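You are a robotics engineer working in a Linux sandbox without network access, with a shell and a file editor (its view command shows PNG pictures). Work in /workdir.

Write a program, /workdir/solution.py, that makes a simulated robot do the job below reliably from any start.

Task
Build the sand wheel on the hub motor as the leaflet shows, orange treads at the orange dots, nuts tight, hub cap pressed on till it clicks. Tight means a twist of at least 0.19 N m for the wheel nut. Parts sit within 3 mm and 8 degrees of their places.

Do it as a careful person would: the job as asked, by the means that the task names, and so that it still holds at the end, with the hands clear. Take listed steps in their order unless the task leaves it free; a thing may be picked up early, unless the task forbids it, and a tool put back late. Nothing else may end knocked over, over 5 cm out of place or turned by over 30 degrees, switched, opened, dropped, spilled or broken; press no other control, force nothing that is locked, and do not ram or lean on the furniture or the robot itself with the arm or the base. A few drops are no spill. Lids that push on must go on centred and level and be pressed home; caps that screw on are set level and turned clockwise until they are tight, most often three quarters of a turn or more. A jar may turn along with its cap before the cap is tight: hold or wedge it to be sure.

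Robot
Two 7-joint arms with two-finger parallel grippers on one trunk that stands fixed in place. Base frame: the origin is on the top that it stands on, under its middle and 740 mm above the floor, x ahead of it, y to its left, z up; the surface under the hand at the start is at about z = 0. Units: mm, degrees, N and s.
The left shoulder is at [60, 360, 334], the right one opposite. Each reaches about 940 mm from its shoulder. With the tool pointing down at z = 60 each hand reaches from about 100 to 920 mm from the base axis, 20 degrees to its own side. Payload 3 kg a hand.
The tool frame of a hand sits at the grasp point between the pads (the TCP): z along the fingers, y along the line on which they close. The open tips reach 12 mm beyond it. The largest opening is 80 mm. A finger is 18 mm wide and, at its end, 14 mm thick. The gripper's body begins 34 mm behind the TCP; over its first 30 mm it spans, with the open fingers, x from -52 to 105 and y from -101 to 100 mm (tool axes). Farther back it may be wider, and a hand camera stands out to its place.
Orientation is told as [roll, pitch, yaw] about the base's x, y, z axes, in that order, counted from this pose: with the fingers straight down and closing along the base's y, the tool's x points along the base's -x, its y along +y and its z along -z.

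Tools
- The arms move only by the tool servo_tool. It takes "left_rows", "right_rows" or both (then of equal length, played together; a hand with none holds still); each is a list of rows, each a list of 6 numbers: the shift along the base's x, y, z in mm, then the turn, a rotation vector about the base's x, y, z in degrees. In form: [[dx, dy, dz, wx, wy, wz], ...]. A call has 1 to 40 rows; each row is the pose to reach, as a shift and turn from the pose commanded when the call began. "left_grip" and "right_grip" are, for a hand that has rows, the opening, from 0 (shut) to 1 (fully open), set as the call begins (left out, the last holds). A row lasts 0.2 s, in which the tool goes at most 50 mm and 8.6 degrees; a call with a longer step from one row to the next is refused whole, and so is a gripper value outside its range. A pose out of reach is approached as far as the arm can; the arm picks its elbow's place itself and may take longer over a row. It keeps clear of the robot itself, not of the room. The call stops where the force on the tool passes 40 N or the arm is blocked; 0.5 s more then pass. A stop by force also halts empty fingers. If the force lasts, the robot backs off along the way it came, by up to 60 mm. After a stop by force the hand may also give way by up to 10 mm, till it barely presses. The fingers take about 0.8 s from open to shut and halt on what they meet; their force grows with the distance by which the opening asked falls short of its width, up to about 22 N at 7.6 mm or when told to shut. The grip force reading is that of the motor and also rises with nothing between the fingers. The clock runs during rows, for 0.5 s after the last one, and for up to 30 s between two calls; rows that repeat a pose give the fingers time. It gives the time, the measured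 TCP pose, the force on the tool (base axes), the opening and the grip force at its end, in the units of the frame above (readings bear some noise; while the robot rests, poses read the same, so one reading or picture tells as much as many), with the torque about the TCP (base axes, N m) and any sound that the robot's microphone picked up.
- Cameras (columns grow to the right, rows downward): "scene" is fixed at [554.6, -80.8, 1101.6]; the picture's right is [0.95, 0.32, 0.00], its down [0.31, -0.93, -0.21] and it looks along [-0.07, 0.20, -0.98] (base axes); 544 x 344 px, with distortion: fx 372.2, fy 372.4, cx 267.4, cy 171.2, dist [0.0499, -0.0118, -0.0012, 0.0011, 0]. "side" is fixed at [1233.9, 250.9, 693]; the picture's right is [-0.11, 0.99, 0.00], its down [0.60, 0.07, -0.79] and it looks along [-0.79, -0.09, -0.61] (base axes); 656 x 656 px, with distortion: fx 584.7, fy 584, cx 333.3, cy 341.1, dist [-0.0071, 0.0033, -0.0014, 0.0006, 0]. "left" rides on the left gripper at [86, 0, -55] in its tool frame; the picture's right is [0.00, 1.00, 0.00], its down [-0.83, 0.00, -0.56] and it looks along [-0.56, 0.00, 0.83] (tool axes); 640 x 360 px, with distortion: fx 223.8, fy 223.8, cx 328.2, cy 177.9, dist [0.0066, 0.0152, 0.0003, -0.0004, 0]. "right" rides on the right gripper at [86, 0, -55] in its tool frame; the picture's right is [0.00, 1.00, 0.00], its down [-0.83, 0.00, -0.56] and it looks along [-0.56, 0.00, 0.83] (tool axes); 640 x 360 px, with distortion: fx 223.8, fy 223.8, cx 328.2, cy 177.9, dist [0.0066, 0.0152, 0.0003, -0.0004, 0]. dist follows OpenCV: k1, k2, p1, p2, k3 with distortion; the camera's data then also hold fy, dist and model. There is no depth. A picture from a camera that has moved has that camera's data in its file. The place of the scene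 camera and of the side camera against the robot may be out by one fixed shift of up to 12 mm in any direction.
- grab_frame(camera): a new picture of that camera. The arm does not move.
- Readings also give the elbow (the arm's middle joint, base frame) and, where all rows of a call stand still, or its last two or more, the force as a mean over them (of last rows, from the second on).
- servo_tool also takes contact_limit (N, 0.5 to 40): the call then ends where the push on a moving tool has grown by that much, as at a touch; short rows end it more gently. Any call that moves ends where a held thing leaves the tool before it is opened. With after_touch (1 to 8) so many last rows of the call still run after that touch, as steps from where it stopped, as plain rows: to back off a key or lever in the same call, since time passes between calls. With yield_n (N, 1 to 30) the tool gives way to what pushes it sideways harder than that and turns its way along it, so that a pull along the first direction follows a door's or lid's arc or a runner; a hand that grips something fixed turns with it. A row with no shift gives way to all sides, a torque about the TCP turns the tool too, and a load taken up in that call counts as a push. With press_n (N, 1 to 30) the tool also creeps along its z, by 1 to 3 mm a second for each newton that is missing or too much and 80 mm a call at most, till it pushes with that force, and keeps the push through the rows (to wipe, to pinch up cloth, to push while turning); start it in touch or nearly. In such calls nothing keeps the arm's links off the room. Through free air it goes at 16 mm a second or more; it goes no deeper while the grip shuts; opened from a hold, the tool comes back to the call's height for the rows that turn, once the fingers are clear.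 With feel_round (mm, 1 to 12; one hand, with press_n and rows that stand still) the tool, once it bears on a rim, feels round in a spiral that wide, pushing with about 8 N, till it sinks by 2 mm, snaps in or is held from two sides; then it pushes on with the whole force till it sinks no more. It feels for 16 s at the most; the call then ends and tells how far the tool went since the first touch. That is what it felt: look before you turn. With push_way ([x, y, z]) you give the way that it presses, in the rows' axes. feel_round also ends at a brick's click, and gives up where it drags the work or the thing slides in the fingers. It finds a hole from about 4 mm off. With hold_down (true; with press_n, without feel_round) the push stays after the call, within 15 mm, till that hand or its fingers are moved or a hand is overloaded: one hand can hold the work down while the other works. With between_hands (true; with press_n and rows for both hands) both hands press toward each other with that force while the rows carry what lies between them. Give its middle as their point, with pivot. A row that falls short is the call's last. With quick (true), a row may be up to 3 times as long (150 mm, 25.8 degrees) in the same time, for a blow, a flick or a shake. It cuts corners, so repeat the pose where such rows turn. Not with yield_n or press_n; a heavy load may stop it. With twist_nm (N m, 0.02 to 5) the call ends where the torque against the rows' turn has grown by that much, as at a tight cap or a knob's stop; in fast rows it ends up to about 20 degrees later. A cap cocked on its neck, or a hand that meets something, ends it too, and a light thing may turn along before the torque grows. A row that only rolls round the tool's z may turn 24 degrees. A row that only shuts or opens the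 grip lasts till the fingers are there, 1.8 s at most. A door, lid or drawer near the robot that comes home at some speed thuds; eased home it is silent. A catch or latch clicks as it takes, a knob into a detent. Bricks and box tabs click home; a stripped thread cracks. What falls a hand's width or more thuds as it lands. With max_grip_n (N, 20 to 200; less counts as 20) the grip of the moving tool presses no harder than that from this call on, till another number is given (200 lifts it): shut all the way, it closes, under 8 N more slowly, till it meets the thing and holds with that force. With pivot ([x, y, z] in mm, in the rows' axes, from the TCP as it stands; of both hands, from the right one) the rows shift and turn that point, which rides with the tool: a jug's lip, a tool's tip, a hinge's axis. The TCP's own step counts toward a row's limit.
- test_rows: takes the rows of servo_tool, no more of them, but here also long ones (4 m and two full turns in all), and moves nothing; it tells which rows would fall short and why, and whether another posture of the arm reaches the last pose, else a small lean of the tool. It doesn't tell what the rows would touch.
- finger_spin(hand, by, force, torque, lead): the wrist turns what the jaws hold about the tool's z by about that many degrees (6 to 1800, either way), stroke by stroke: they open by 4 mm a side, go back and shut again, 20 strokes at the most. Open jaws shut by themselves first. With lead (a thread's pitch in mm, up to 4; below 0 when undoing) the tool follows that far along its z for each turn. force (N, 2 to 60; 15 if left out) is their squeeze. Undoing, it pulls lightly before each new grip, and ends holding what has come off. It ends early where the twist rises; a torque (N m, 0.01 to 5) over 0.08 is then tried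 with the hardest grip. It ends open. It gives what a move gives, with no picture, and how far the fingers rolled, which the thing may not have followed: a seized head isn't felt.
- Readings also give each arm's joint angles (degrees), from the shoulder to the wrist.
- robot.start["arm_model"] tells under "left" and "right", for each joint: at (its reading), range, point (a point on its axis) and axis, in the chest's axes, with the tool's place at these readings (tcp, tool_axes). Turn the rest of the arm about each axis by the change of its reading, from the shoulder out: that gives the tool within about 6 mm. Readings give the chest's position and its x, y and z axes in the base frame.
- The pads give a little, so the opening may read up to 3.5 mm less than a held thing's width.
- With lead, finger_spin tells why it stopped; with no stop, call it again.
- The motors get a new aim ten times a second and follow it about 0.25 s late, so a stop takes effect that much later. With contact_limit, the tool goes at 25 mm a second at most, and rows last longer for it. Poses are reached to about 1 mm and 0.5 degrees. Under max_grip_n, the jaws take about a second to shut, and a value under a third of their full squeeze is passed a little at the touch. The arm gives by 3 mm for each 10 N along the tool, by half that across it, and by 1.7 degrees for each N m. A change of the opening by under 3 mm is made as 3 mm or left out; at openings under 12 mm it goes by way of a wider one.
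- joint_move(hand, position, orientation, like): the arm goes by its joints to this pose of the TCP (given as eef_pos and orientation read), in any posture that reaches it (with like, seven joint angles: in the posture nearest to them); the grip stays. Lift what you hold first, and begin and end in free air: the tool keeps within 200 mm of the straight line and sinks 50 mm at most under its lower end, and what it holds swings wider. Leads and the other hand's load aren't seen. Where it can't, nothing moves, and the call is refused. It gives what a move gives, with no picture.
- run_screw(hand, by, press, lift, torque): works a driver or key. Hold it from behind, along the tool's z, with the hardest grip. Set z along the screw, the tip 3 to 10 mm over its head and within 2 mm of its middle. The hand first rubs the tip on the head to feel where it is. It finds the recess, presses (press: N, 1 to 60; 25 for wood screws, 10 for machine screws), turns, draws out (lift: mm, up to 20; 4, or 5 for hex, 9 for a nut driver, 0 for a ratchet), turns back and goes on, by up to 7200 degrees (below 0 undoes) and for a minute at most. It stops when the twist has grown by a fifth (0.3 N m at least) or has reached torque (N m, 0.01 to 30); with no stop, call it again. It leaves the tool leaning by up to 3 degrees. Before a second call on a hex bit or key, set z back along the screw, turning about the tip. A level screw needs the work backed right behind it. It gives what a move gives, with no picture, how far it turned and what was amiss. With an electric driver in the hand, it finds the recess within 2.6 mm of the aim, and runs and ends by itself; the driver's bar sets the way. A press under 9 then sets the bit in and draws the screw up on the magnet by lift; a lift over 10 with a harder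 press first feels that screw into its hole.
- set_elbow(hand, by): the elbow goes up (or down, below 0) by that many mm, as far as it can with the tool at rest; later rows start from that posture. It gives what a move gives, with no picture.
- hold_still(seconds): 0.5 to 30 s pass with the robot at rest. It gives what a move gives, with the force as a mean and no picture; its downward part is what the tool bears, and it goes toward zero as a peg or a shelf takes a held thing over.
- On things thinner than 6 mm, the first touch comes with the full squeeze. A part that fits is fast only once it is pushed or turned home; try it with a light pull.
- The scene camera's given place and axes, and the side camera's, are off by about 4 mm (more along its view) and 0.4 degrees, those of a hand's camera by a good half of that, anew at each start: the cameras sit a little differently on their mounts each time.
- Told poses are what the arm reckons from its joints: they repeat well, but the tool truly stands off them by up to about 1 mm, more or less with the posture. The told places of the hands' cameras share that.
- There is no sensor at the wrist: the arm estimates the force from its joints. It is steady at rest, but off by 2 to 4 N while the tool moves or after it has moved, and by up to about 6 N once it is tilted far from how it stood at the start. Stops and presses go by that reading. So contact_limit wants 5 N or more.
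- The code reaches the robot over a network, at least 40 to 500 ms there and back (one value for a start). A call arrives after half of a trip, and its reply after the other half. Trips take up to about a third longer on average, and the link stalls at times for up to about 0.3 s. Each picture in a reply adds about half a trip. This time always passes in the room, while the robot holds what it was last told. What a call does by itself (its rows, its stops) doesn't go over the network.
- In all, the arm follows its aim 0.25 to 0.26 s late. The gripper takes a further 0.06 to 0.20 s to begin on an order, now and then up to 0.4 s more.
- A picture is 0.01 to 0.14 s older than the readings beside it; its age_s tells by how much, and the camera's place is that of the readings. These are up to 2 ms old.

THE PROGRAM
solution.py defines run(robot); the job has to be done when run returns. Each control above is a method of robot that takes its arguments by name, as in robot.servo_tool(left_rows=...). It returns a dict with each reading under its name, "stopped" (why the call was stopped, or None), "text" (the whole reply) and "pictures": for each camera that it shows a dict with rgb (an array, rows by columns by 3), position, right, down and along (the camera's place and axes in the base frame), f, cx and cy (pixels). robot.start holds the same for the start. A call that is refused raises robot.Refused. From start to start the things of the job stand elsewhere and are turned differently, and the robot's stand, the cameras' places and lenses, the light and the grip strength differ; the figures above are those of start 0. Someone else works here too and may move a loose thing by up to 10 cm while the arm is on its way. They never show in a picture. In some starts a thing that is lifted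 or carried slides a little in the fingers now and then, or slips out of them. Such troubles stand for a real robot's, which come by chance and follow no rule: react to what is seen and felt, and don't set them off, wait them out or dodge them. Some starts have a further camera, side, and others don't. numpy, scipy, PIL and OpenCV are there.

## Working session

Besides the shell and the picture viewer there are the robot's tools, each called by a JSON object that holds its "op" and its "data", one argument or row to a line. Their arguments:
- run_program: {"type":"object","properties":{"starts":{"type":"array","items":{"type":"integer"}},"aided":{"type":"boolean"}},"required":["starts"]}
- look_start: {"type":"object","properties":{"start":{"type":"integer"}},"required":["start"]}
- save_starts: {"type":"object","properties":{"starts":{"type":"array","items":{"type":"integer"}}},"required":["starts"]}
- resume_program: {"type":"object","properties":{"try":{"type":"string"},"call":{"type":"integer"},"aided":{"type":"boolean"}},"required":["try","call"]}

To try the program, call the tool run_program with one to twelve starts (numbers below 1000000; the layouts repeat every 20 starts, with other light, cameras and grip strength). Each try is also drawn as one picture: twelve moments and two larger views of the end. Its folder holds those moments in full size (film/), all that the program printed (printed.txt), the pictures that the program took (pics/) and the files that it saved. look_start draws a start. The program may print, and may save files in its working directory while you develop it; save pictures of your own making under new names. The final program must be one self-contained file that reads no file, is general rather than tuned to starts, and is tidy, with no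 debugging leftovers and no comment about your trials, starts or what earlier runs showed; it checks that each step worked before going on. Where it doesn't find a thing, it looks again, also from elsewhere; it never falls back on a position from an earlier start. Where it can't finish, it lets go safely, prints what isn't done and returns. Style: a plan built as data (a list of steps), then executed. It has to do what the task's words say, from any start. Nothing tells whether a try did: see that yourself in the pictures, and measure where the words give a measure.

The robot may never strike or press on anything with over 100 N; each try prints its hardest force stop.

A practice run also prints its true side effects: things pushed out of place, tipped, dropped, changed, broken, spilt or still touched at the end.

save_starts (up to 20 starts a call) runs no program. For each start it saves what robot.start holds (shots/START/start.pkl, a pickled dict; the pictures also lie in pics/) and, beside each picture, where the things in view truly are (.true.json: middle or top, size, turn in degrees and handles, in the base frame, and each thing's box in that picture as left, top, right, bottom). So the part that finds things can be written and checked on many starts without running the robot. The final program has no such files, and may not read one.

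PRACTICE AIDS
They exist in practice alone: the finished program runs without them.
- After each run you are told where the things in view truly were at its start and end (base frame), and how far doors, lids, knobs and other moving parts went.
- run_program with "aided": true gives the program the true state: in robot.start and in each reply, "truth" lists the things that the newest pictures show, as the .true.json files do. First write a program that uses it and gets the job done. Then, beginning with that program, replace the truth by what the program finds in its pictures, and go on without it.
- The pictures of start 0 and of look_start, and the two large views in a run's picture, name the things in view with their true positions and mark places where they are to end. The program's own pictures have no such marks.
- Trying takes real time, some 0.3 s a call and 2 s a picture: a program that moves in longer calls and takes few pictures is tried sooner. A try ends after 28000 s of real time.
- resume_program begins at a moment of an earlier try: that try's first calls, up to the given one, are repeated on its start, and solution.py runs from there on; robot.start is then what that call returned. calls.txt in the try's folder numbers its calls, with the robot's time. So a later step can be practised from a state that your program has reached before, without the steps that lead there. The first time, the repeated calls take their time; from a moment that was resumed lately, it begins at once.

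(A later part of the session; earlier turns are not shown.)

{"op": "run_program", "data": {
  "starts": [108,109,110,111,112,113,114,115,116,117,118,119]
}}

```text
start 108: the program ran to its end; ended at 2487 s after 988 calls; force stops 0; side effects: none; picture: runs/036_start108/film.png
truly, at the start (base frame, mm): slotted rim middle [739.0, -32.0, 25.0], turned 179.0 degrees; orange tread middle [687.0, 89.0, 41.0], turned 90.0 degrees; black tread middle [770.0, 89.0, 41.0], turned 90.0 degrees; black tread middle [570.0, 50.0, 40.0], turned -118.0 degrees; orange tread middle [621.0, 224.0, 18.0], turned -104.0 degrees; black tread middle [740.0, 208.0, 16.0], turned -12.0 degrees; black tread middle [660.0, 199.0, 33.0], turned -40.0 degrees; orange tread middle [213.0, 89.0, 41.0], turned 90.0 degrees; black tread middle [296.0, 89.0, 41.0], turned 90.0 degrees; black tread middle [130.0, 89.0, 41.0], turned 90.0 degrees; outer rim middle [199.0, -38.0, 23.0], turned -6.0 degrees; wheel nut middle [312.0, 235.0, 12.0], turned -27.0 degrees; wheel nut middle [239.0, 159.0, 23.0], turned -24.0 degrees; wheel nut middle [212.0, 206.0, 12.0], turned -21.0 degrees; hub cap middle [147.0, 204.0, 14.0], turned 61.0 degrees; wheel leaflet middle [540.0, -268.0, 133.0], turned -178.0 degrees
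truly, at the end (base frame, mm): slotted rim middle [451.0, 10.0, 71.0], turned 180.0 degrees; orange tread middle [386.0, -26.0, 86.0], turned -150.0 degrees; black tread middle [476.0, -60.0, 86.0], turned -70.0 degrees; black tread middle [524.0, 22.0, 86.0], turned 10.0 degrees; orange tread middle [514.0, -27.0, 86.0], turned -30.0 degrees; black tread middle [498.0, 67.0, 86.0], turned 49.0 degrees; black tread middle [404.0, 68.0, 86.0], turned 130.0 degrees; orange tread middle [451.0, 85.0, 86.0], turned 90.0 degrees; black tread middle [378.0, 23.0, 86.0], turned 170.0 degrees; black tread middle [425.0, -59.0, 86.0], turned -111.0 degrees; outer rim middle [451.0, 10.0, 121.0], turned 179.0 degrees; wheel nut middle [412.0, -11.0, 133.0], turned -142.0 degrees; wheel nut middle [451.0, 54.0, 133.0], turned -55.0 degrees; wheel nut middle [488.0, -12.0, 133.0], turned -62.0 degrees; hub cap middle [451.0, 10.0, 139.0], turned -173.0 degrees; wheel leaflet middle [540.0, -268.0, 133.0], turned -178.0 degrees
find the hub motor
calibrate the hand cameras
look for the parts
make room round the motor
put the slotted rim on the studs
put an orange tread in slot 1
  trouble: the orange tread slipped out of the right hand at [688.  85.  95.]
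put an orange tread in slot 1
put an orange tread in slot 4
  trouble: the orange tread can't be passed on as it is held; it has to be set down and taken anew
put an orange tread in slot 4
put an orange tread in slot 7
  trouble: no hand could take the orange tread at [625. 226.  19.]
put an orange tread in slot 7
  trouble: the orange tread at [625. 226.  19.] is not as it was seen before
put an orange tread in slot 7
put a black tread in slot 2
the black tread stopped 10 mm over its seat
put a black tread in slot 3
the black tread stopped 9 mm over its seat
put a black tread in slot 5
  trouble: the black tread slipped out of the left hand at [668.   2. 144.]
put a black tread in slot 5
put a black tread in slot 6
put a black tread in slot 8
  trouble: the black tread can't be passed on as it is held; it has to be set down and taken anew
put a black tread in slot 8
put a black tread in slot 9
  trouble: the black tread can't be passed on as it is held; it has to be set down and taken anew
put a black tread in slot 9
check the treads
put the outer rim on
set nut 1 on its stud
screw nut 1 down
set nut 2 on its stud
  trouble: the wheel nut slipped out of the right hand at [239. 158.  68.]
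set nut 2 on its stud
screw nut 2 down
set nut 3 on its stud
  trouble: the right hand stopped 8 mm short at the wheel nut
set nut 3 on its stud
  trouble: the wheel nut can't be passed on as it is held; it has to be set down and taken anew
set nut 3 on its stud
screw nut 3 down
tighten nut 1
tighten nut 2
tighten nut 3
set the hub cap on
press the hub cap home
clear the hands
The wheel is built.

start 109: the program ran to its end; ended at 2178 s after 903 calls; force stops 1, the hardest at 52 N; side effects: none; picture: runs/036_start109/film.png
truly, at the start (base frame, mm): slotted rim middle [731.0, -40.0, 25.0], turned -93.0 degrees; orange tread middle [685.0, 88.0, 41.0], turned 90.0 degrees; black tread middle [770.0, 89.0, 41.0], turned 93.0 degrees; black tread middle [558.0, 57.0, 40.0], turned 49.0 degrees; orange tread middle [575.0, 204.0, 16.0], turned -58.0 degrees; black tread middle [729.0, 115.0, 31.0], turned 58.0 degrees; black tread middle [736.0, 239.0, 14.0], turned -176.0 degrees; orange tread middle [213.0, 89.0, 41.0], turned 90.0 degrees; black tread middle [296.0, 89.0, 41.0], turned 90.0 degrees; black tread middle [130.0, 89.0, 41.0], turned 90.0 degrees; outer rim middle [188.0, -38.0, 23.0], turned 165.0 degrees; wheel nut middle [315.0, 152.0, 23.0], turned 180.0 degrees; wheel nut middle [277.0, 220.0, 12.0], turned -68.0 degrees; wheel nut middle [218.0, 211.0, 12.0], turned 70.0 degrees; hub cap middle [42.0, 161.0, 12.0], turned 150.0 degrees; wheel leaflet middle [426.0, -277.0, 133.0], turned 177.0 degrees
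truly, at the end (base frame, mm): slotted rim middle [449.0, 7.0, 71.0], turned -57.0 degrees; orange tread middle [515.0, -27.0, 86.0], turned -27.0 degrees; black tread middle [375.0, 17.0, 86.0], turned 171.0 degrees; black tread middle [494.0, 66.0, 86.0], turned 52.0 degrees; orange tread middle [386.0, -33.0, 86.0], turned -147.0 degrees; black tread middle [521.0, 24.0, 86.0], turned 12.0 degrees; black tread middle [477.0, -62.0, 86.0], turned -68.0 degrees; orange tread middle [446.0, 81.0, 86.0], turned 92.0 degrees; black tread middle [399.0, 62.0, 86.0], turned 133.0 degrees; black tread middle [427.0, -64.0, 86.0], turned -108.0 degrees; outer rim middle [449.0, 7.0, 121.0], turned 62.0 degrees; wheel nut middle [488.0, -14.0, 133.0], turned 89.0 degrees; wheel nut middle [447.0, 51.0, 133.0], turned -114.0 degrees; wheel nut middle [411.0, -16.0, 133.0], turned -21.0 degrees; hub cap middle [449.0, 7.0, 139.0], turned -169.0 degrees; wheel leaflet middle [426.0, -277.0, 133.0], turned 177.0 degrees
find the hub motor
calibrate the hand cameras
look for the parts
make room round the motor
put the slotted rim on the studs
put an orange tread in slot 1
put an orange tread in slot 4
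put an orange tread in slot 7
  trouble: the orange tread can't be passed on as it is held; it has to be set down and taken anew
put an orange tread in slot 7
put a black tread in slot 2
the black tread stopped 9 mm over its seat
put a black tread in slot 3
the black tread stopped 9 mm over its seat
put a black tread in slot 5
put a black tread in slot 6
put a black tread in slot 8
  trouble: the black tread at [726. 112.  25.] is not as it was seen before
put a black tread in slot 8
put a black tread in slot 9
  trouble: the black tread can't be passed on as it is held; it has to be set down and taken anew
put a black tread in slot 9
check the treads
put the outer rim on
set nut 1 on its stud
screw nut 1 down
set nut 2 on its stud
screw nut 2 down
set nut 3 on its stud
screw nut 3 down
tighten nut 1
  trouble: the nut does not yet bear 0.19 N m
tighten nut 1
tighten nut 2
tighten nut 3
set the hub cap on
press the hub cap home
clear the hands
The wheel is built.

start 110: the program ran to its end; ended at 1654 s after 717 calls; force stops 0; side effects: none; picture: runs/036_start110/film.png
truly, at the start (base frame, mm): slotted rim middle [788.0, -101.0, 25.0], turned -180.0 degrees; orange tread middle [687.0, 90.0, 41.0], turned 90.0 degrees; black tread middle [770.0, 90.0, 41.0], turned 90.0 degrees; black tread middle [559.0, 63.0, 40.0], turned -56.0 degrees; orange tread middle [535.0, 165.0, 25.0], turned -46.0 degrees; black tread middle [808.0, 257.0, 14.0], turned 101.0 degrees; black tread middle [650.0, 223.0, 29.0], turned -62.0 degrees; orange tread middle [213.0, 89.0, 41.0], turned 90.0 degrees; black tread middle [296.0, 89.0, 41.0], turned 90.0 degrees; black tread middle [130.0, 89.0, 41.0], turned 90.0 degrees; outer rim middle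 [188.0, -38.0, 23.0], turned 165.0 degrees; wheel nut middle [295.0, 235.0, 12.0], turned 110.0 degrees; wheel nut middle [268.0, 149.0, 23.0], turned 74.0 degrees; wheel nut middle [217.0, 214.0, 12.0], turned 37.0 degrees; hub cap middle [161.0, 236.0, 12.0], turned -42.0 degrees; wheel leaflet middle [348.0, -248.0, 133.0], turned 179.0 degrees
truly, at the end (base frame, mm): slotted rim middle [450.0, 10.0, 71.0], turned 180.0 degrees; orange tread middle [450.0, 85.0, 86.0], turned 90.0 degrees; black tread middle [424.0, -59.0, 86.0], turned -111.0 degrees; black tread middle [402.0, 68.0, 86.0], turned 130.0 degrees; orange tread middle [514.0, -27.0, 86.0], turned -31.0 degrees; black tread middle [498.0, 67.0, 86.0], turned 50.0 degrees; black tread middle [377.0, 24.0, 86.0], turned 169.0 degrees; orange tread middle [386.0, -26.0, 86.0], turned -151.0 degrees; black tread middle [475.0, -59.0, 86.0], turned -70.0 degrees; black tread middle [523.0, 23.0, 86.0], turned 10.0 degrees; outer rim middle [450.0, 11.0, 121.0], turned 60.0 degrees; wheel nut middle [412.0, -11.0, 133.0], turned 89.0 degrees; wheel nut middle [450.0, 55.0, 133.0], turned 75.0 degrees; wheel nut middle [488.0, -12.0, 133.0], turned 27.0 degrees; hub cap middle [450.0, 11.0, 139.0], turned -14.0 degrees; wheel leaflet middle [340.0, -245.0, 133.0], turned 175.0 degrees
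find the hub motor
calibrate the hand cameras
look for the parts
make room round the motor
put the slotted rim on the studs
put an orange tread in slot 1
put an orange tread in slot 4
put an orange tread in slot 7
put a black tread in slot 2
the black tread stopped 9 mm over its seat
put a black tread in slot 3
put a black tread in slot 5
put a black tread in slot 6
put a black tread in slot 8
put a black tread in slot 9
check the treads
put the outer rim on
set nut 1 on its stud
screw nut 1 down
set nut 2 on its stud
the wheel nut stopped 10 mm over its seat
screw nut 2 down
set nut 3 on its stud
screw nut 3 down
tighten nut 1
tighten nut 2
tighten nut 3
set the hub cap on
press the hub cap home
clear the hands
The wheel is built.

start 111: the program ran to its end; ended at 1944 s after 822 calls; force stops 0; side effects: none; picture: runs/036_start111/film.png
truly, at the start (base frame, mm): slotted rim middle [762.0, -38.0, 25.0], turned -160.0 degrees; orange tread middle [737.0, 89.0, 41.0], turned 90.0 degrees; black tread middle [820.0, 89.0, 41.0], turned 90.0 degrees; black tread middle [589.0, 74.0, 26.0], turned 132.0 degrees; orange tread middle [609.0, 247.0, 29.0], turned -58.0 degrees; black tread middle [820.0, 155.0, 41.0], turned 90.0 degrees; black tread middle [737.0, 155.0, 41.0], turned 90.0 degrees; orange tread middle [263.0, 89.0, 41.0], turned 90.0 degrees; black tread middle [346.0, 89.0, 41.0], turned 90.0 degrees; black tread middle [180.0, 89.0, 41.0], turned 90.0 degrees; outer rim middle [238.0, -38.0, 23.0], turned 165.0 degrees; wheel nut middle [361.0, 186.0, 23.0], turned -51.0 degrees; wheel nut middle [307.0, 168.0, 23.0], turned -101.0 degrees; wheel nut middle [228.0, 238.0, 12.0], turned 154.0 degrees; hub cap middle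 [127.0, 165.0, 14.0], turned -35.0 degrees; wheel leaflet middle [541.0, -270.0, 133.0], turned -179.0 degrees
truly, at the end (base frame, mm): slotted rim middle [500.0, 10.0, 71.0], turned 179.0 degrees; orange tread middle [563.0, -28.0, 86.0], turned -32.0 degrees; black tread middle [573.0, 21.0, 86.0], turned 9.0 degrees; black tread middle [549.0, 66.0, 86.0], turned 49.0 degrees; orange tread middle [434.0, -25.0, 86.0], turned -151.0 degrees; black tread middle [523.0, -60.0, 86.0], turned -71.0 degrees; black tread middle [454.0, 68.0, 86.0], turned 129.0 degrees; orange tread middle [501.0, 84.0, 86.0], turned 89.0 degrees; black tread middle [427.0, 25.0, 86.0], turned 169.0 degrees; black tread middle [473.0, -59.0, 86.0], turned -111.0 degrees; outer rim middle [500.0, 10.0, 121.0], turned -61.0 degrees; wheel nut middle [462.0, -11.0, 133.0], turned -161.0 degrees; wheel nut middle [538.0, -12.0, 133.0], turned 110.0 degrees; wheel nut middle [501.0, 54.0, 133.0], turned -40.0 degrees; hub cap middle [500.0, 10.0, 139.0], turned -83.0 degrees; wheel leaflet middle [541.0, -270.0, 133.0], turned -179.0 degrees
find the hub motor
calibrate the hand cameras
look for the parts
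make room round the motor
put the slotted rim on the studs
  trouble: the slotted rim at [763. -38.  18.] is not as it was seen before
put the slotted rim on the studs
put an orange tread in slot 1
put an orange tread in slot 4
put an orange tread in slot 7
put a black tread in slot 2
put a black tread in slot 3
put a black tread in slot 5
the black tread stopped 9 mm over its seat
put a black tread in slot 6
put a black tread in slot 8
put a black tread in slot 9
check the treads
put the outer rim on
set nut 1 on its stud
screw nut 1 down
set nut 2 on its stud
screw nut 2 down
set nut 3 on its stud
screw nut 3 down
tighten nut 1
tighten nut 2
tighten nut 3
set the hub cap on
press the hub cap home
clear the hands
The wheel is built.

start 112: the program ran to its end; ended at 1851 s after 742 calls; force stops 0; side effects: none; picture: runs/036_start112/film.png
truly, at the start (base frame, mm): slotted rim middle [778.0, -87.0, 25.0], turned -179.0 degrees; orange tread middle [687.0, 89.0, 41.0], turned 90.0 degrees; black tread middle [770.0, 89.0, 41.0], turned 90.0 degrees; black tread middle [604.0, 89.0, 41.0], turned 90.0 degrees; orange tread middle [607.0, 252.0, 29.0], turned 146.0 degrees; black tread middle [810.0, 155.0, 40.0], turned -3.0 degrees; black tread middle [637.0, 174.0, 40.0], turned 160.0 degrees; orange tread middle [213.0, 89.0, 41.0], turned 90.0 degrees; black tread middle [296.0, 89.0, 41.0], turned 90.0 degrees; black tread middle [130.0, 89.0, 41.0], turned 90.0 degrees; outer rim middle [188.0, -38.0, 23.0], turned 165.0 degrees; wheel nut middle [304.0, 161.0, 23.0], turned 118.0 degrees; wheel nut middle [270.0, 241.0, 12.0], turned 24.0 degrees; wheel nut middle [171.0, 235.0, 12.0], turned -100.0 degrees; hub cap middle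 [104.0, 214.0, 12.0], turned 50.0 degrees; wheel leaflet middle [426.0, -271.0, 133.0], turned -177.0 degrees
truly, at the end (base frame, mm): slotted rim middle [449.0, 10.0, 71.0], turned 59.0 degrees; orange tread middle [450.0, 84.0, 86.0], turned 91.0 degrees; black tread middle [376.0, 23.0, 86.0], turned 169.0 degrees; black tread middle [522.0, 22.0, 86.0], turned 9.0 degrees; orange tread middle [513.0, -28.0, 86.0], turned -31.0 degrees; black tread middle [423.0, -59.0, 86.0], turned -110.0 degrees; black tread middle [402.0, 67.0, 86.0], turned 130.0 degrees; orange tread middle [385.0, -27.0, 86.0], turned -151.0 degrees; black tread middle [497.0, 66.0, 86.0], turned 49.0 degrees; black tread middle [474.0, -60.0, 86.0], turned -70.0 degrees; outer rim middle [449.0, 10.0, 121.0], turned 59.0 degrees; wheel nut middle [487.0, -13.0, 133.0], turned -62.0 degrees; wheel nut middle [450.0, 54.0, 133.0], turned -168.0 degrees; wheel nut middle [411.0, -12.0, 133.0], turned -85.0 degrees; hub cap middle [449.0, 10.0, 139.0], turned 78.0 degrees; wheel leaflet middle [426.0, -271.0, 133.0], turned -177.0 degrees
find the hub motor
calibrate the hand cameras
look for the parts
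make room round the motor
put the slotted rim on the studs
put an orange tread in slot 1
put an orange tread in slot 4
put an orange tread in slot 7
put a black tread in slot 2
put a black tread in slot 3
put a black tread in slot 5
put a black tread in slot 6
the black tread stopped 8 mm over its seat
put a black tread in slot 8
put a black tread in slot 9
the black tread stopped 9 mm over its seat
check the treads
put the outer rim on
set nut 1 on its stud
screw nut 1 down
set nut 2 on its stud
screw nut 2 down
set nut 3 on its stud
screw nut 3 down
tighten nut 1
tighten nut 2
tighten nut 3
set the hub cap on
press the hub cap home
clear the hands
The wheel is built.

start 113: the program ran to its end; ended at 1626 s after 730 calls; force stops 0; side effects: none; picture: runs/036_start113/film.png
truly, at the start (base frame, mm): slotted rim middle [712.0, -38.0, 25.0], turned -160.0 degrees; orange tread middle [687.0, 89.0, 41.0], turned 90.0 degrees; black tread middle [770.0, 89.0, 41.0], turned 90.0 degrees; black tread middle [604.0, 89.0, 41.0], turned 90.0 degrees; orange tread middle [532.0, 117.0, 40.0], turned 140.0 degrees; black tread middle [765.0, 248.0, 14.0], turned 5.0 degrees; black tread middle [670.0, 209.0, 29.0], turned -106.0 degrees; orange tread middle [213.0, 89.0, 41.0], turned 90.0 degrees; black tread middle [296.0, 89.0, 41.0], turned 90.0 degrees; black tread middle [130.0, 89.0, 41.0], turned 90.0 degrees; outer rim middle [188.0, -38.0, 23.0], turned 165.0 degrees; wheel nut middle [315.0, 241.0, 12.0], turned -90.0 degrees; wheel nut middle [245.0, 252.0, 12.0], turned -60.0 degrees; wheel nut middle [196.0, 188.0, 23.0], turned -30.0 degrees; hub cap middle [109.0, 227.0, 12.0], turned 102.0 degrees; wheel leaflet middle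 [422.0, -275.0, 133.0], turned -172.0 degrees
truly, at the end (base frame, mm): slotted rim middle [449.0, 10.0, 71.0], turned -60.0 degrees; orange tread middle [385.0, -26.0, 86.0], turned -150.0 degrees; black tread middle [522.0, 22.0, 86.0], turned 10.0 degrees; black tread middle [474.0, -60.0, 86.0], turned -69.0 degrees; orange tread middle [450.0, 85.0, 86.0], turned 90.0 degrees; black tread middle [376.0, 24.0, 86.0], turned 170.0 degrees; black tread middle [423.0, -59.0, 86.0], turned -111.0 degrees; orange tread middle [513.0, -27.0, 86.0], turned -30.0 degrees; black tread middle [497.0, 67.0, 86.0], turned 50.0 degrees; black tread middle [402.0, 68.0, 86.0], turned 129.0 degrees; outer rim middle [449.0, 10.0, 121.0], turned 60.0 degrees; wheel nut middle [488.0, -12.0, 133.0], turned 110.0 degrees; wheel nut middle [411.0, -12.0, 133.0], turned -153.0 degrees; wheel nut middle [450.0, 54.0, 133.0], turned -65.0 degrees; hub cap middle [449.0, 10.0, 139.0], turned 133.0 degrees; wheel leaflet middle [422.0, -275.0, 133.0], turned -172.0 degrees
find the hub motor
calibrate the hand cameras
look for the parts
make room round the motor
put the slotted rim on the studs
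put an orange tread in slot 1
put an orange tread in slot 4
put an orange tread in slot 7
put a black tread in slot 2
put a black tread in slot 3
the black tread stopped 9 mm over its seat
put a black tread in slot 5
put a black tread in slot 6
put a black tread in slot 8
put a black tread in slot 9
check the treads
put the outer rim on
set nut 1 on its stud
screw nut 1 down
set nut 2 on its stud
screw nut 2 down
set nut 3 on its stud
screw nut 3 down
tighten nut 1
tighten nut 2
tighten nut 3
set the hub cap on
press the hub cap home
clear the hands
The wheel is built.

start 114: the program ran to its end; ended at 1984 s after 888 calls; force stops 0; side effects: none; picture: runs/036_start114/film.png
truly, at the start (base frame, mm): slotted rim middle [712.0, -38.0, 25.0], turned -160.0 degrees; orange tread middle [687.0, 89.0, 41.0], turned 90.0 degrees; black tread middle [770.0, 89.0, 41.0], turned 90.0 degrees; black tread middle [559.0, 70.0, 40.0], turned -80.0 degrees; orange tread middle [542.0, 129.0, 25.0], turned 173.0 degrees; black tread middle [757.0, 213.0, 20.0], turned 127.0 degrees; black tread middle [635.0, 125.0, 25.0], turned -170.0 degrees; orange tread middle [213.0, 89.0, 41.0], turned 90.0 degrees; black tread middle [357.0, 75.0, 25.0], turned 10.0 degrees; black tread middle [130.0, 89.0, 41.0], turned 90.0 degrees; outer rim middle [188.0, -38.0, 23.0], turned 165.0 degrees; wheel nut middle [315.0, 152.0, 23.0], turned 180.0 degrees; wheel nut middle [292.0, 236.0, 12.0], turned 91.0 degrees; wheel nut middle [213.0, 208.0, 12.0], turned 174.0 degrees; hub cap middle [33.0, 172.0, 12.0], turned -164.0 degrees; wheel leaflet middle [468.0, -276.0, 133.0], turned 171.0 degrees
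truly, at the end (base frame, mm): slotted rim middle [450.0, 10.0, 71.0], turned 180.0 degrees; orange tread middle [386.0, -27.0, 86.0], turned -151.0 degrees; black tread middle [403.0, 67.0, 86.0], turned 130.0 degrees; black tread middle [377.0, 24.0, 86.0], turned 170.0 degrees; orange tread middle [514.0, -27.0, 86.0], turned -30.0 degrees; black tread middle [523.0, 23.0, 86.0], turned 9.0 degrees; black tread middle [498.0, 66.0, 86.0], turned 50.0 degrees; orange tread middle [450.0, 84.0, 86.0], turned 89.0 degrees; black tread middle [475.0, -60.0, 86.0], turned -70.0 degrees; black tread middle [424.0, -60.0, 86.0], turned -111.0 degrees; outer rim middle [450.0, 11.0, 121.0], turned -60.0 degrees; wheel nut middle [411.0, -12.0, 133.0], turned 173.0 degrees; wheel nut middle [488.0, -12.0, 133.0], turned -76.0 degrees; wheel nut middle [450.0, 54.0, 133.0], turned 118.0 degrees; hub cap middle [450.0, 11.0, 139.0], turned -128.0 degrees; wheel leaflet middle [468.0, -276.0, 133.0], turned 171.0 degrees
find the hub motor
calibrate the hand cameras
look for the parts
make room round the motor
put the slotted rim on the studs
  trouble: the slotted rim slipped out of the right hand at [712. -37.  68.]
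put the slotted rim on the studs
put an orange tread in slot 1
put an orange tread in slot 4
put an orange tread in slot 7
  trouble: no hand could take the orange tread at [537. 128.  29.]
put an orange tread in slot 7
put a black tread in slot 2
put a black tread in slot 3
put a black tread in slot 5
put a black tread in slot 6
put a black tread in slot 8
put a black tread in slot 9
  trouble: the black tread can't be passed on as it is held; it has to be set down and taken anew
put a black tread in slot 9
check the treads
put the outer rim on
set nut 1 on its stud
screw nut 1 down
set nut 2 on its stud
screw nut 2 down
set nut 3 on its stud
screw nut 3 down
tighten nut 1
tighten nut 2
tighten nut 3
set the hub cap on
press the hub cap home
clear the hands
The wheel is built.

start 115: the program ran to its end; ended at 1838 s after 804 calls; force stops 0; side effects: none; picture: runs/036_start115/film.png
truly, at the start (base frame, mm): slotted rim middle [712.0, -38.0, 25.0], turned -160.0 degrees; orange tread middle [687.0, 89.0, 41.0], turned 90.0 degrees; black tread middle [787.0, 113.0, 40.0], turned -17.0 degrees; black tread middle [604.0, 89.0, 41.0], turned 90.0 degrees; orange tread middle [630.0, 236.0, 29.0], turned 92.0 degrees; black tread middle [775.0, 242.0, 24.0], turned -179.0 degrees; black tread middle [731.0, 244.0, 14.0], turned 70.0 degrees; orange tread middle [213.0, 89.0, 41.0], turned 90.0 degrees; black tread middle [352.0, 65.0, 25.0], turned -146.0 degrees; black tread middle [130.0, 89.0, 41.0], turned 90.0 degrees; outer rim middle [188.0, -38.0, 23.0], turned 165.0 degrees; wheel nut middle [310.0, 132.0, 23.0], turned 97.0 degrees; wheel nut middle [240.0, 202.0, 12.0], turned -85.0 degrees; wheel nut middle [195.0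, 152.0, 23.0], turned 180.0 degrees; hub cap middle [77.0, 180.0, 14.0], turned 154.0 degrees; wheel leaflet middle [387.0, -250.0, 133.0], turned 177.0 degrees
truly, at the end (base frame, mm): slotted rim middle [450.0, 11.0, 71.0], turned 59.0 degrees; orange tread middle [385.0, -26.0, 86.0], turned -151.0 degrees; black tread middle [403.0, 68.0, 86.0], turned 130.0 degrees; black tread middle [523.0, 23.0, 86.0], turned 9.0 degrees; orange tread middle [514.0, -27.0, 86.0], turned -31.0 degrees; black tread middle [475.0, -60.0, 86.0], turned -70.0 degrees; black tread middle [424.0, -59.0, 86.0], turned -111.0 degrees; orange tread middle [451.0, 85.0, 86.0], turned 89.0 degrees; black tread middle [377.0, 24.0, 86.0], turned 170.0 degrees; black tread middle [498.0, 67.0, 86.0], turned 49.0 degrees; outer rim middle [450.0, 10.0, 121.0], turned -60.0 degrees; wheel nut middle [488.0, -12.0, 133.0], turned -61.0 degrees; wheel nut middle [450.0, 54.0, 133.0], turned 159.0 degrees; wheel nut middle [412.0, -12.0, 133.0], turned -49.0 degrees; hub cap middle [450.0, 10.0, 139.0], turned -106.0 degrees; wheel leaflet middle [387.0, -250.0, 133.0], turned 177.0 degrees
find the hub motor
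calibrate the hand cameras
look for the parts
make room round the motor
put the slotted rim on the studs
put an orange tread in slot 1
put an orange tread in slot 4
put an orange tread in slot 7
put a black tread in slot 2
put a black tread in slot 3
put a black tread in slot 5
put a black tread in slot 6
put a black tread in slot 8
  trouble: the black tread can't be passed on as it is held; it has to be set down and taken anew
put a black tread in slot 8
put a black tread in slot 9
  trouble: the black tread can't be passed on as it is held; it has to be set down and taken anew
put a black tread in slot 9
check the treads
put the outer rim on
set nut 1 on its stud
screw nut 1 down
set nut 2 on its stud
screw nut 2 down
set nut 3 on its stud
screw nut 3 down
tighten nut 1
tighten nut 2
tighten nut 3
set the hub cap on
press the hub cap home
clear the hands
The wheel is built.

start 116: the program ran to its end; ended at 2012 s after 842 calls; force stops 0; side effects: none; picture: runs/036_start116/film.png
truly, at the start (base frame, mm): slotted rim middle [762.0, -38.0, 25.0], turned -160.0 degrees; orange tread middle [740.0, 131.0, 34.0], turned -92.0 degrees; black tread middle [820.0, 89.0, 41.0], turned 90.0 degrees; black tread middle [654.0, 89.0, 41.0], turned 90.0 degrees; orange tread middle [680.0, 254.0, 14.0], turned -150.0 degrees; black tread middle [800.0, 248.0, 14.0], turned -100.0 degrees; black tread middle [738.0, 189.0, 23.0], turned -133.0 degrees; orange tread middle [263.0, 89.0, 41.0], turned 90.0 degrees; black tread middle [346.0, 89.0, 41.0], turned 90.0 degrees; black tread middle [180.0, 89.0, 41.0], turned 90.0 degrees; outer rim middle [238.0, -38.0, 23.0], turned 165.0 degrees; wheel nut middle [349.0, 163.0, 23.0], turned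 172.0 degrees; wheel nut middle [318.0, 238.0, 12.0], turned 11.0 degrees; wheel nut middle [270.0, 223.0, 12.0], turned -65.0 degrees; hub cap middle [169.0, 212.0, 12.0], turned -172.0 degrees; wheel leaflet middle [501.0, -264.0, 133.0], turned 177.0 degrees
truly, at the end (base frame, mm): slotted rim middle [500.0, 10.0, 71.0], turned 59.0 degrees; orange tread middle [502.0, 84.0, 86.0], turned 89.0 degrees; black tread middle [428.0, 24.0, 86.0], turned 168.0 degrees; black tread middle [549.0, 66.0, 86.0], turned 49.0 degrees; orange tread middle [436.0, -26.0, 86.0], turned -150.0 degrees; black tread middle [474.0, -59.0, 86.0], turned -110.0 degrees; black tread middle [525.0, -60.0, 86.0], turned -71.0 degrees; orange tread middle [564.0, -28.0, 86.0], turned -31.0 degrees; black tread middle [574.0, 22.0, 86.0], turned 9.0 degrees; black tread middle [453.0, 68.0, 86.0], turned 130.0 degrees; outer rim middle [500.0, 10.0, 121.0], turned 59.0 degrees; wheel nut middle [538.0, -12.0, 133.0], turned -25.0 degrees; wheel nut middle [501.0, 54.0, 133.0], turned -153.0 degrees; wheel nut middle [462.0, -12.0, 133.0], turned 137.0 degrees; hub cap middle [500.0, 10.0, 139.0], turned -168.0 degrees; wheel leaflet middle [501.0, -264.0, 133.0], turned 177.0 degrees
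find the hub motor
calibrate the hand cameras
look for the parts
make room round the motor
put the slotted rim on the studs
put an orange tread in slot 1
put an orange tread in slot 4
put an orange tread in slot 7
put a black tread in slot 2
put a black tread in slot 3
put a black tread in slot 5
the black tread stopped 9 mm over its seat
put a black tread in slot 6
the black tread stopped 8 mm over its seat
put a black tread in slot 8
put a black tread in slot 9
  trouble: the black tread can't be passed on as it is held; it has to be set down and taken anew
put a black tread in slot 9
check the treads
put the outer rim on
set nut 1 on its stud
screw nut 1 down
set nut 2 on its stud
screw nut 2 down
set nut 3 on its stud
screw nut 3 down
tighten nut 1
tighten nut 2
tighten nut 3
set the hub cap on
press the hub cap home
clear the hands
The wheel is built.

start 117: the program ran to its end; ended at 1933 s after 724 calls; force stops 0; side effects: none; picture: runs/036_start117/film.png
truly, at the start (base frame, mm): slotted rim middle [712.0, -38.0, 25.0], turned -160.0 degrees; orange tread middle [687.0, 89.0, 41.0], turned 90.0 degrees; black tread middle [770.0, 89.0, 41.0], turned 90.0 degrees; black tread middle [556.0, 65.0, 40.0], turned 137.0 degrees; orange tread middle [601.0, 230.0, 14.0], turned 71.0 degrees; black tread middle [799.0, 187.0, 40.0], turned 103.0 degrees; black tread middle [663.0, 211.0, 29.0], turned 69.0 degrees; orange tread middle [213.0, 89.0, 41.0], turned 90.0 degrees; black tread middle [296.0, 89.0, 41.0], turned 90.0 degrees; black tread middle [130.0, 89.0, 41.0], turned 90.0 degrees; outer rim middle [188.0, -38.0, 23.0], turned 165.0 degrees; wheel nut middle [318.0, 178.0, 23.0], turned -150.0 degrees; wheel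 nut middle [273.0, 216.0, 12.0], turned -81.0 degrees; wheel nut middle [166.0, 250.0, 12.0], turned 51.0 degrees; hub cap middle [80.0, 235.0, 12.0], turned 89.0 degrees; wheel leaflet middle [435.0, -274.0, 133.0], turned 178.0 degrees
truly, at the end (base frame, mm): slotted rim middle [449.0, 10.0, 71.0], turned -60.0 degrees; orange tread middle [385.0, -27.0, 86.0], turned -150.0 degrees; black tread middle [475.0, -60.0, 86.0], turned -70.0 degrees; black tread middle [376.0, 22.0, 86.0], turned 170.0 degrees; orange tread middle [449.0, 84.0, 86.0], turned 90.0 degrees; black tread middle [522.0, 23.0, 86.0], turned 11.0 degrees; black tread middle [424.0, -60.0, 86.0], turned -109.0 degrees; orange tread middle [514.0, -27.0, 86.0], turned -30.0 degrees; black tread middle [497.0, 67.0, 86.0], turned 51.0 degrees; black tread middle [401.0, 66.0, 86.0], turned 130.0 degrees; outer rim middle [449.0, 10.0, 121.0], turned 60.0 degrees; wheel nut middle [488.0, -12.0, 133.0], turned -109.0 degrees; wheel nut middle [450.0, 54.0, 133.0], turned 178.0 degrees; wheel nut middle [412.0, -12.0, 133.0], turned 73.0 degrees; hub cap middle [449.0, 10.0, 139.0], turned 145.0 degrees; wheel leaflet middle [435.0, -274.0, 133.0], turned 178.0 degrees
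find the hub motor
calibrate the hand cameras
look for the parts
make room round the motor
put the slotted rim on the studs
put an orange tread in slot 1
put an orange tread in slot 4
put an orange tread in slot 7
put a black tread in slot 2
put a black tread in slot 3
put a black tread in slot 5
put a black tread in slot 6
put a black tread in slot 8
put a black tread in slot 9
check the treads
put the outer rim on
set nut 1 on its stud
screw nut 1 down
set nut 2 on its stud
screw nut 2 down
set nut 3 on its stud
screw nut 3 down
tighten nut 1
tighten nut 2
tighten nut 3
set the hub cap on
the hub cap stopped 5 mm over its seat
press the hub cap home
clear the hands
The wheel is built.

start 118: the program ran to its end; ended at 2541 s after 956 calls; force stops 0; side effects: none; picture: runs/036_start118/film.png
truly, at the start (base frame, mm): slotted rim middle [712.0, -38.0, 25.0], turned -160.0 degrees; orange tread middle [687.0, 89.0, 41.0], turned 90.0 degrees; black tread middle [770.0, 89.0, 41.0], turned 90.0 degrees; black tread middle [568.0, 47.0, 40.0], turned 90.0 degrees; orange tread middle [506.0, 151.0, 40.0], turned 110.0 degrees; black tread middle [716.0, 170.0, 31.0], turned -118.0 degrees; black tread middle [624.0, 218.0, 14.0], turned -131.0 degrees; orange tread middle [213.0, 89.0, 41.0], turned 90.0 degrees; black tread middle [352.0, 69.0, 25.0], turned 21.0 degrees; black tread middle [130.0, 89.0, 41.0], turned 90.0 degrees; outer rim middle [188.0, -38.0, 23.0], turned 165.0 degrees; wheel nut middle [315.0, 152.0, 23.0], turned 180.0 degrees; wheel nut middle [299.0, 250.0, 12.0], turned -136.0 degrees; wheel nut middle [157.0, 203.0, 12.0], turned 11.0 degrees; hub cap middle [85.0, 203.0, 14.0], turned -48.0 degrees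; wheel leaflet middle [414.0, -287.0, 133.0], turned -180.0 degrees
truly, at the end (base frame, mm): slotted rim middle [450.0, 10.0, 71.0], turned 59.0 degrees; orange tread middle [451.0, 84.0, 86.0], turned 89.0 degrees; black tread middle [403.0, 67.0, 86.0], turned 129.0 degrees; black tread middle [523.0, 22.0, 86.0], turned 10.0 degrees; orange tread middle [514.0, -27.0, 86.0], turned -30.0 degrees; black tread middle [377.0, 24.0, 86.0], turned 170.0 degrees; black tread middle [475.0, -60.0, 86.0], turned -70.0 degrees; orange tread middle [386.0, -26.0, 86.0], turned -151.0 degrees; black tread middle [424.0, -59.0, 86.0], turned -111.0 degrees; black tread middle [498.0, 66.0, 86.0], turned 49.0 degrees; outer rim middle [450.0, 9.0, 121.0], turned 60.0 degrees; wheel nut middle [488.0, -12.0, 133.0], turned 21.0 degrees; wheel nut middle [450.0, 54.0, 133.0], turned 99.0 degrees; wheel nut middle [412.0, -12.0, 133.0], turned 58.0 degrees; hub cap middle [450.0, 9.0, 139.0], turned -22.0 degrees; wheel leaflet middle [414.0, -287.0, 133.0], turned -180.0 degrees
find the hub motor
calibrate the hand cameras
look for the parts
make room round the motor
put the slotted rim on the studs
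put an orange tread in slot 1
put an orange tread in slot 4
put an orange tread in slot 7
put a black tread in slot 2
put a black tread in slot 3
put a black tread in slot 5
put a black tread in slot 6
put a black tread in slot 8
put a black tread in slot 9
  trouble: the black tread can't be passed on as it is held; it has to be set down and taken anew
put a black tread in slot 9
check the treads
put the outer rim on
set nut 1 on its stud
screw nut 1 down
set nut 2 on its stud
screw nut 2 down
set nut 3 on its stud
screw nut 3 down
tighten nut 1
  trouble: the nut does not yet bear 0.19 N m
tighten nut 1
tighten nut 2
tighten nut 3
  trouble: the nut does not yet bear 0.19 N m
tighten nut 3
set the hub cap on
press the hub cap home
clear the hands
The wheel is built.

start 119: the program ran to its end; ended at 2000 s after 875 calls; force stops 0; side effects: none; picture: runs/036_start119/film.png
truly, at the start (base frame, mm): slotted rim middle [712.0, -38.0, 25.0], turned -160.0 degrees; orange tread middle [687.0, 90.0, 41.0], turned 90.0 degrees; black tread middle [772.0, 139.0, 32.0], turned 157.0 degrees; black tread middle [604.0, 89.0, 41.0], turned 90.0 degrees; orange tread middle [589.0, 277.0, 14.0], turned 25.0 degrees; black tread middle [782.0, 237.0, 24.0], turned -140.0 degrees; black tread middle [660.0, 253.0, 14.0], turned -18.0 degrees; orange tread middle [213.0, 89.0, 41.0], turned 90.0 degrees; black tread middle [296.0, 89.0, 41.0], turned 90.0 degrees; black tread middle [130.0, 89.0, 41.0], turned 90.0 degrees; outer rim middle [188.0, -38.0, 23.0], turned 165.0 degrees; wheel nut middle [275.0, 224.0, 12.0], turned -23.0 degrees; wheel nut middle [255.0, 152.0, 23.0], turned -180.0 degrees; wheel nut middle [183.0, 230.0,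 13.0], turned 14.0 degrees; hub cap middle [83.0, 235.0, 12.0], turned 159.0 degrees; hub motor middle [450.0, 10.0, 71.0], turned -180.0 degrees
truly, at the end (base frame, mm): slotted rim middle [450.0, 11.0, 71.0], turned -61.0 degrees; orange tread middle [385.0, -25.0, 86.0], turned -151.0 degrees; black tread middle [377.0, 25.0, 86.0], turned 169.0 degrees; black tread middle [423.0, -59.0, 86.0], turned -111.0 degrees; orange tread middle [452.0, 85.0, 86.0], turned 89.0 degrees; black tread middle [403.0, 68.0, 86.0], turned 130.0 degrees; black tread middle [499.0, 67.0, 86.0], turned 49.0 degrees; orange tread middle [514.0, -28.0, 86.0], turned -31.0 degrees; black tread middle [474.0, -60.0, 86.0], turned -71.0 degrees; black tread middle [523.0, 22.0, 86.0], turned 8.0 degrees; outer rim middle [449.0, 10.0, 121.0], turned 59.0 degrees; wheel nut middle [488.0, -12.0, 133.0], turned -153.0 degrees; wheel nut middle [450.0, 54.0, 133.0], turned -15.0 degrees; wheel nut middle [411.0, -11.0, 133.0], turned -133.0 degrees; hub cap middle [449.0, 10.0, 140.0], turned -148.0 degrees; wheel leaflet middle [422.0, -280.0, 133.0], turned 176.0 degrees
find the hub motor
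calibrate the hand cameras
look for the parts
make room round the motor
put the slotted rim on the studs
  trouble: the slotted rim at [713. -38.  18.] is not as it was seen before
put the slotted rim on the studs
put an orange tread in slot 1
put an orange tread in slot 4
put an orange tread in slot 7
put a black tread in slot 2
put a black tread in slot 3
put a black tread in slot 5
put a black tread in slot 6
put a black tread in slot 8
put a black tread in slot 9
  trouble: the black tread can't be passed on as it is held; it has to be set down and taken anew
put a black tread in slot 9
check the treads
put the outer rim on
set nut 1 on its stud
screw nut 1 down
set nut 2 on its stud
screw nut 2 down
set nut 3 on its stud
  trouble: the wheel nut has slid too far to be handed over
set nut 3 on its stud
  trouble: the wheel nut at [718. -21.  28.] is not as it was seen before
set nut 3 on its stud
screw nut 3 down
tighten nut 1
tighten nut 2
tighten nut 3
set the hub cap on
press the hub cap home
clear the hands
The wheel is built.
```

```bash
cd /workdir
cmp solution.py /tmp/solution_036.py && echo same; ls runs/036_start109 runs/036_start109/film; ls runs/036_start109/pics | wc -l; head -30 runs/036_start109/calls.txt | cut -c1-250; grep -n -i -E "force|stop" runs/036_start109/calls.txt | head -40 | cut -c1-250
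```

```text
same
runs/036_start109:
calls.txt
film
film.png
pics
printed.txt
solution.py

runs/036_start109/film:
00_0s.png
01_63s.png
02_95s.png
03_188s.png
04_297s.png
05_464s.png
06_639s.png
07_924s.png
08_1202s.png
09_1548s.png
10_1810s.png
11_2178s.png
286
1 0.2 s test_rows
2 2.5 s servo_tool
3 2.8 s test_rows
4 6.1 s servo_tool
5 6.3 s grab_frame
6 7.6 s test_rows
7 10.7 s servo_tool
8 11.0 s test_rows
9 15.7 s servo_tool
10 15.9 s grab_frame
11 16.3 s test_rows
12 19.6 s servo_tool
13 19.8 s grab_frame
14 20.2 s test_rows
15 23.6 s servo_tool
16 23.8 s grab_frame
17 24.2 s test_rows
18 31.1 s servo_tool
19 31.4 s grab_frame
20 32.5 s test_rows
21 38.1 s servo_tool
22 39.6 s servo_tool
23 40.0 s test_rows
24 46.3 s servo_tool
25 46.5 s grab_frame
26 46.9 s test_rows
27 54.9 s servo_tool
28 55.1 s grab_frame
29 55.5 s test_rows
30 58.8 s servo_tool
```

View /workdir/runs/036_start109/film.png

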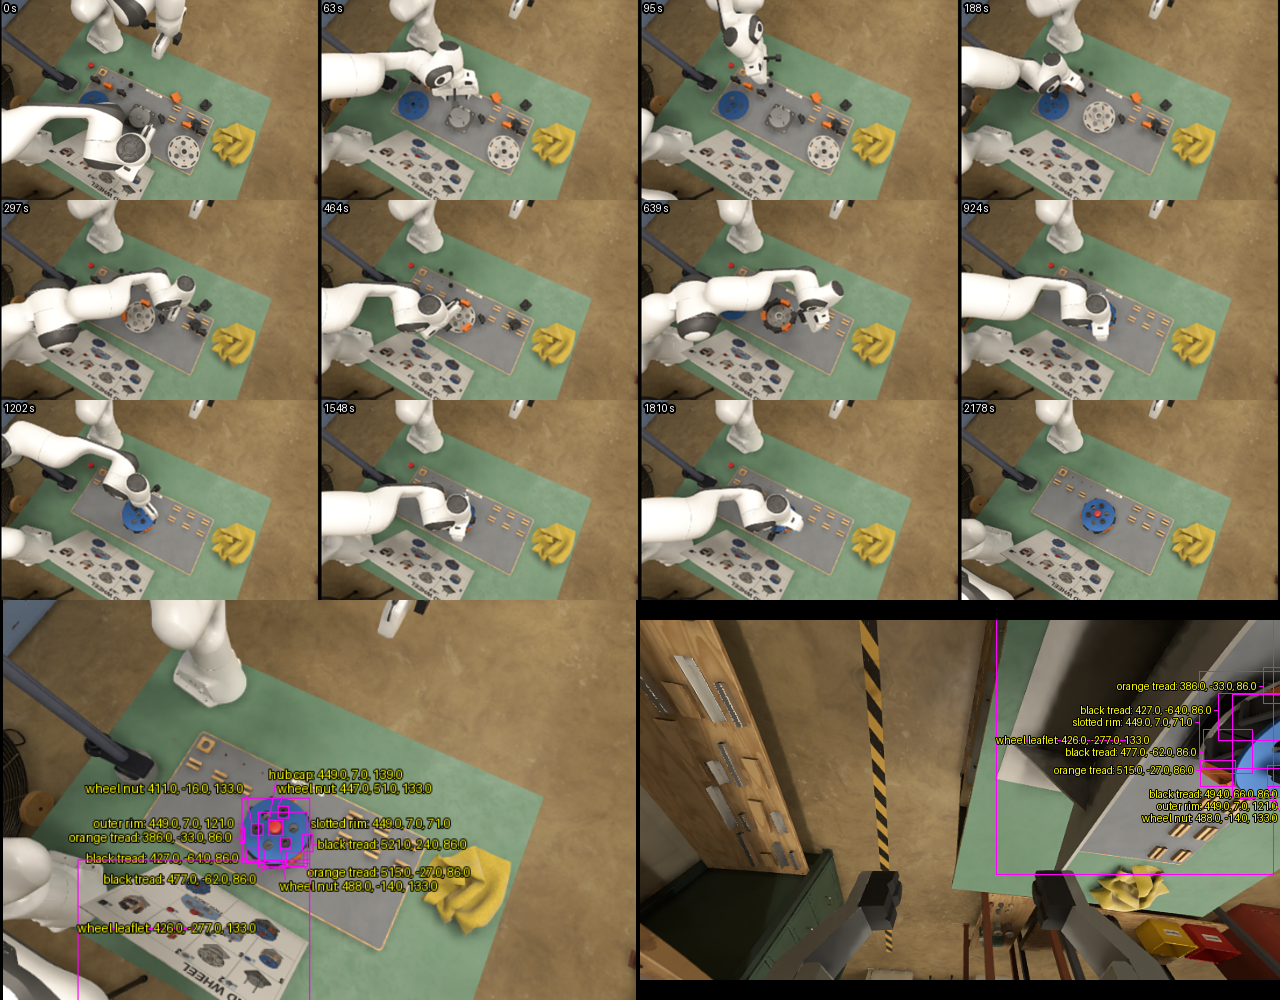

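```bash
cd /workdir; ls runs/036_start109/pics | head -8; ls runs/036_start109/pics | tail -4; cat runs/036_start109/pics/$(ls runs/036_start109/pics | grep json | tail -1) | tr -d '\n ' | cut -c1-600; echo; python3 - <<'EOF'
L=[l.split() for l in open('/workdir/runs/036_start109/calls.txt')]
out=[];p=0
for l in L:
    n,t,k=int(l[0]),float(l[1]),l[3]
    if n>=520: out.append(f"{n}{ {'servo_tool':'','grab_frame':'G','test_rows':'T','finger_spin':'SPIN','set_elbow':'E'}.get(k,k)}:{t-p:.1f}")
    p=t
print(' '.join(out))
EOF
```

```text
000_left.json
000_left.png
000_right.json
000_right.png
000_scene.json
000_scene.png
000_side.json
000_side.png
953_right.json
953_right.png
965_right.json
965_right.png
{"position":[446.6,-78.5,259.3],"right":[-1.0,-0.002,-0.0085],"down":[-0.0064,0.8274,0.5616],"along":[0.0059,0.5616,-0.8274],"f":223.8,"cx":328.2,"cy":177.9,"fy":223.8,"dist":[0.0066,0.0152,0.0003,-0.0004,0],"model":"radial","age_s":0.043}

520SPIN:52.7 521:1.5 522T:0.4 523:2.5 524G:0.2 525T:0.7 526:0.9 527:2.4 528SPIN:56.4 529:0.9 530T:0.3 531T:0.3 532T:0.2 533:1.0 534joint_move:1.6 535T:0.3 536T:0.3 537T:0.3 538T:0.4 539T:0.2 540T:0.3 541:4.7 542joint_move:4.8 543T:0.3 544:3.9 545G:0.3 546T:0.6 547:3.3 548G:0.3 549T:0.4 550:7.1 551G:0.2 552T:0.4 553:3.9 554G:0.2 555T:0.7 556:1.8 557:2.4 558SPIN:12.0 559:1.6 560T:2.4 561:2.7 562G:0.2 563:1.6 564:3.0 565:1.9 566:1.7 567:1.4 568G:0.2 569T:0.5 570:2.9 571G:0.2 572:1.4 573:1.9 574G:0.2 575:1.5 576:1.7 577:1.4 578:1.9 579:1.5 580G:0.2 581T:0.8 582:2.1 583G:0.2 584T:0.7 585:0.9 586:2.1 587SPIN:51.5 588:1.6 589T:0.3 590:2.6 591G:0.2 592T:0.6 593:1.0 594:2.1 595SPIN:51.8 596:1.6 597T:0.3 598:2.5 599G:0.3 600T:0.6 601:0.9 602:2.4 603SPIN:50.8 604:1.5 605T:0.4 606:2.9 607G:0.2 608T:0.7 609:0.9 610:2.3 611:2.1 612:2.2 613:1.9 614:1.7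 615:2.2 616:2.1 617:2.0 618:1.7 619:2.2 620:2.2 621:1.9 622:1.7 623:2.0 624:2.1 625:1.9 626:1.8 627:2.1 628:2.2 629:1.9 630:1.9 631:2.1 632:2.4 633:1.9 634:1.7 635:2.2 636:2.1 637:2.1 638:1.7 639:2.1 640:7.9 641:8.0 642:1.9 643:2.7 644:2.0 645:8.0 646:8.0 647:1.9 648:2.7 649:2.2 650:7.9 651:7.9 652:2.0 653:2.7 654:2.1 655:8.0 656:7.9 657:2.2 658:2.7 659:2.2 660:3.7 661:2.1 662:1.8 663:2.1 664:2.0 665:1.9 666:1.2 667:2.1 668:4.5 669:2.7 670:1.8 671:1.9 672:2.1 673:2.0 674:1.7 675:1.5 676T:0.3 677:1.1 678G:0.2 679T:0.7 680:1.0 681:2.3 682:1.9 683:2.2 684:1.9 685:1.7 686:2.2 687:2.1 688:1.9 689:1.8 690:2.1 691:2.2 692:1.9 693:1.7 694:2.1 695:2.3 696:1.9 697:1.7 698:2.0 699:2.1 700:2.1 701:1.8 702:1.9 703:2.1 704:2.1 705:1.8 706:1.9 707:2.1 708:2.0 709:1.7 710:2.1 711:8.0 712:7.9 713:1.9 714:2.8 715:2.1 716:7.9 717:7.9 718:2.0 719:2.7 720:2.1 721:7.9 722:8.0 723:1.9 724:2.8 725:2.1 726:7.9 727:8.0 728:1.9 729:2.7 730:2.2 731:4.9 732:2.0 733:1.7 734:2.1 735:1.1 736:1.9 737:1.2 738:2.1 739:1.1 740:2.4 741:1.1 742:2.2 743:2.1 744:2.2 745:1.7 746:1.6 747T:0.2 748:1.4 749G:0.2 750T:0.8 751:0.9 752:2.3 753:2.2 754:2.1 755:2.2 756:1.7 757:1.9 758:2.1 759:2.0 760:1.7 761:2.2 762:2.1 763:2.0 764:1.7 765:2.2 766:2.1 767:2.0 768:1.7 769:2.1 770:2.1 771:2.0 772:1.7 773:1.9 774:2.1 775:2.0 776:1.7 777:1.9 778:2.1 779:2.0 780:1.7 781:2.2 782:4.1 783:2.1 784:1.8 785:2.1 786:1.1 787:1.9 788:1.1 789:2.2 790:1.2 791:1.9 792:1.2 793:2.1 794:2.2 795:1.9 796:1.7 797:1.6 798T:0.3 799:1.3 800G:0.2 801T:0.7 802:0.9 803:2.4 804:1.9 805:2.2 806:2.0 807:1.7 808:2.1 809:2.2 810:1.9 811:1.7 812:2.0 813:2.1 814:2.4 815:1.7 816:2.1 817:2.2 818:2.1 819:1.8 820:1.9 821:2.1 822:2.0 823:1.7 824:2.0 825:2.1 826:2.0 827:1.8 828:1.9 829:2.2 830:1.9 831:1.7 832:2.1 833:8.0 834:7.9 835:2.0 836:2.7 837:2.1 838:8.0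 839:7.9 840:1.9 841:2.7 842:2.2 843:7.9 844:8.0 845:2.0 846:2.7 847:1.9 848:8.0 849:8.0 850:1.9 851:2.7 852:2.0 853:1.0 854:2.0 855:1.1 856:2.1 857:1.0 858:2.0 859:1.1 860:2.0 861:1.0 862:2.1 863:1.2 864:2.1 865:2.2 866:2.1 867:1.8 868:1.5 869T:5.3 870:3.8 871G:0.4 872:1.4 873:3.0 874:1.9 875:1.7 876:1.4 877G:0.2 878T:0.5 879:3.5 880G:0.3 881:1.3 882:1.9 883G:0.3 884:1.6 885:2.1 886:1.3 887:1.9 888:1.6 889G:0.2 890T:0.7 891:2.5 892:3.3 893:2.3 894:1.3 895:1.2 896:3.3 897:2.3 898:1.5 899:1.1 900:1.2 901G:0.2 902T:0.6 903:3.7
```

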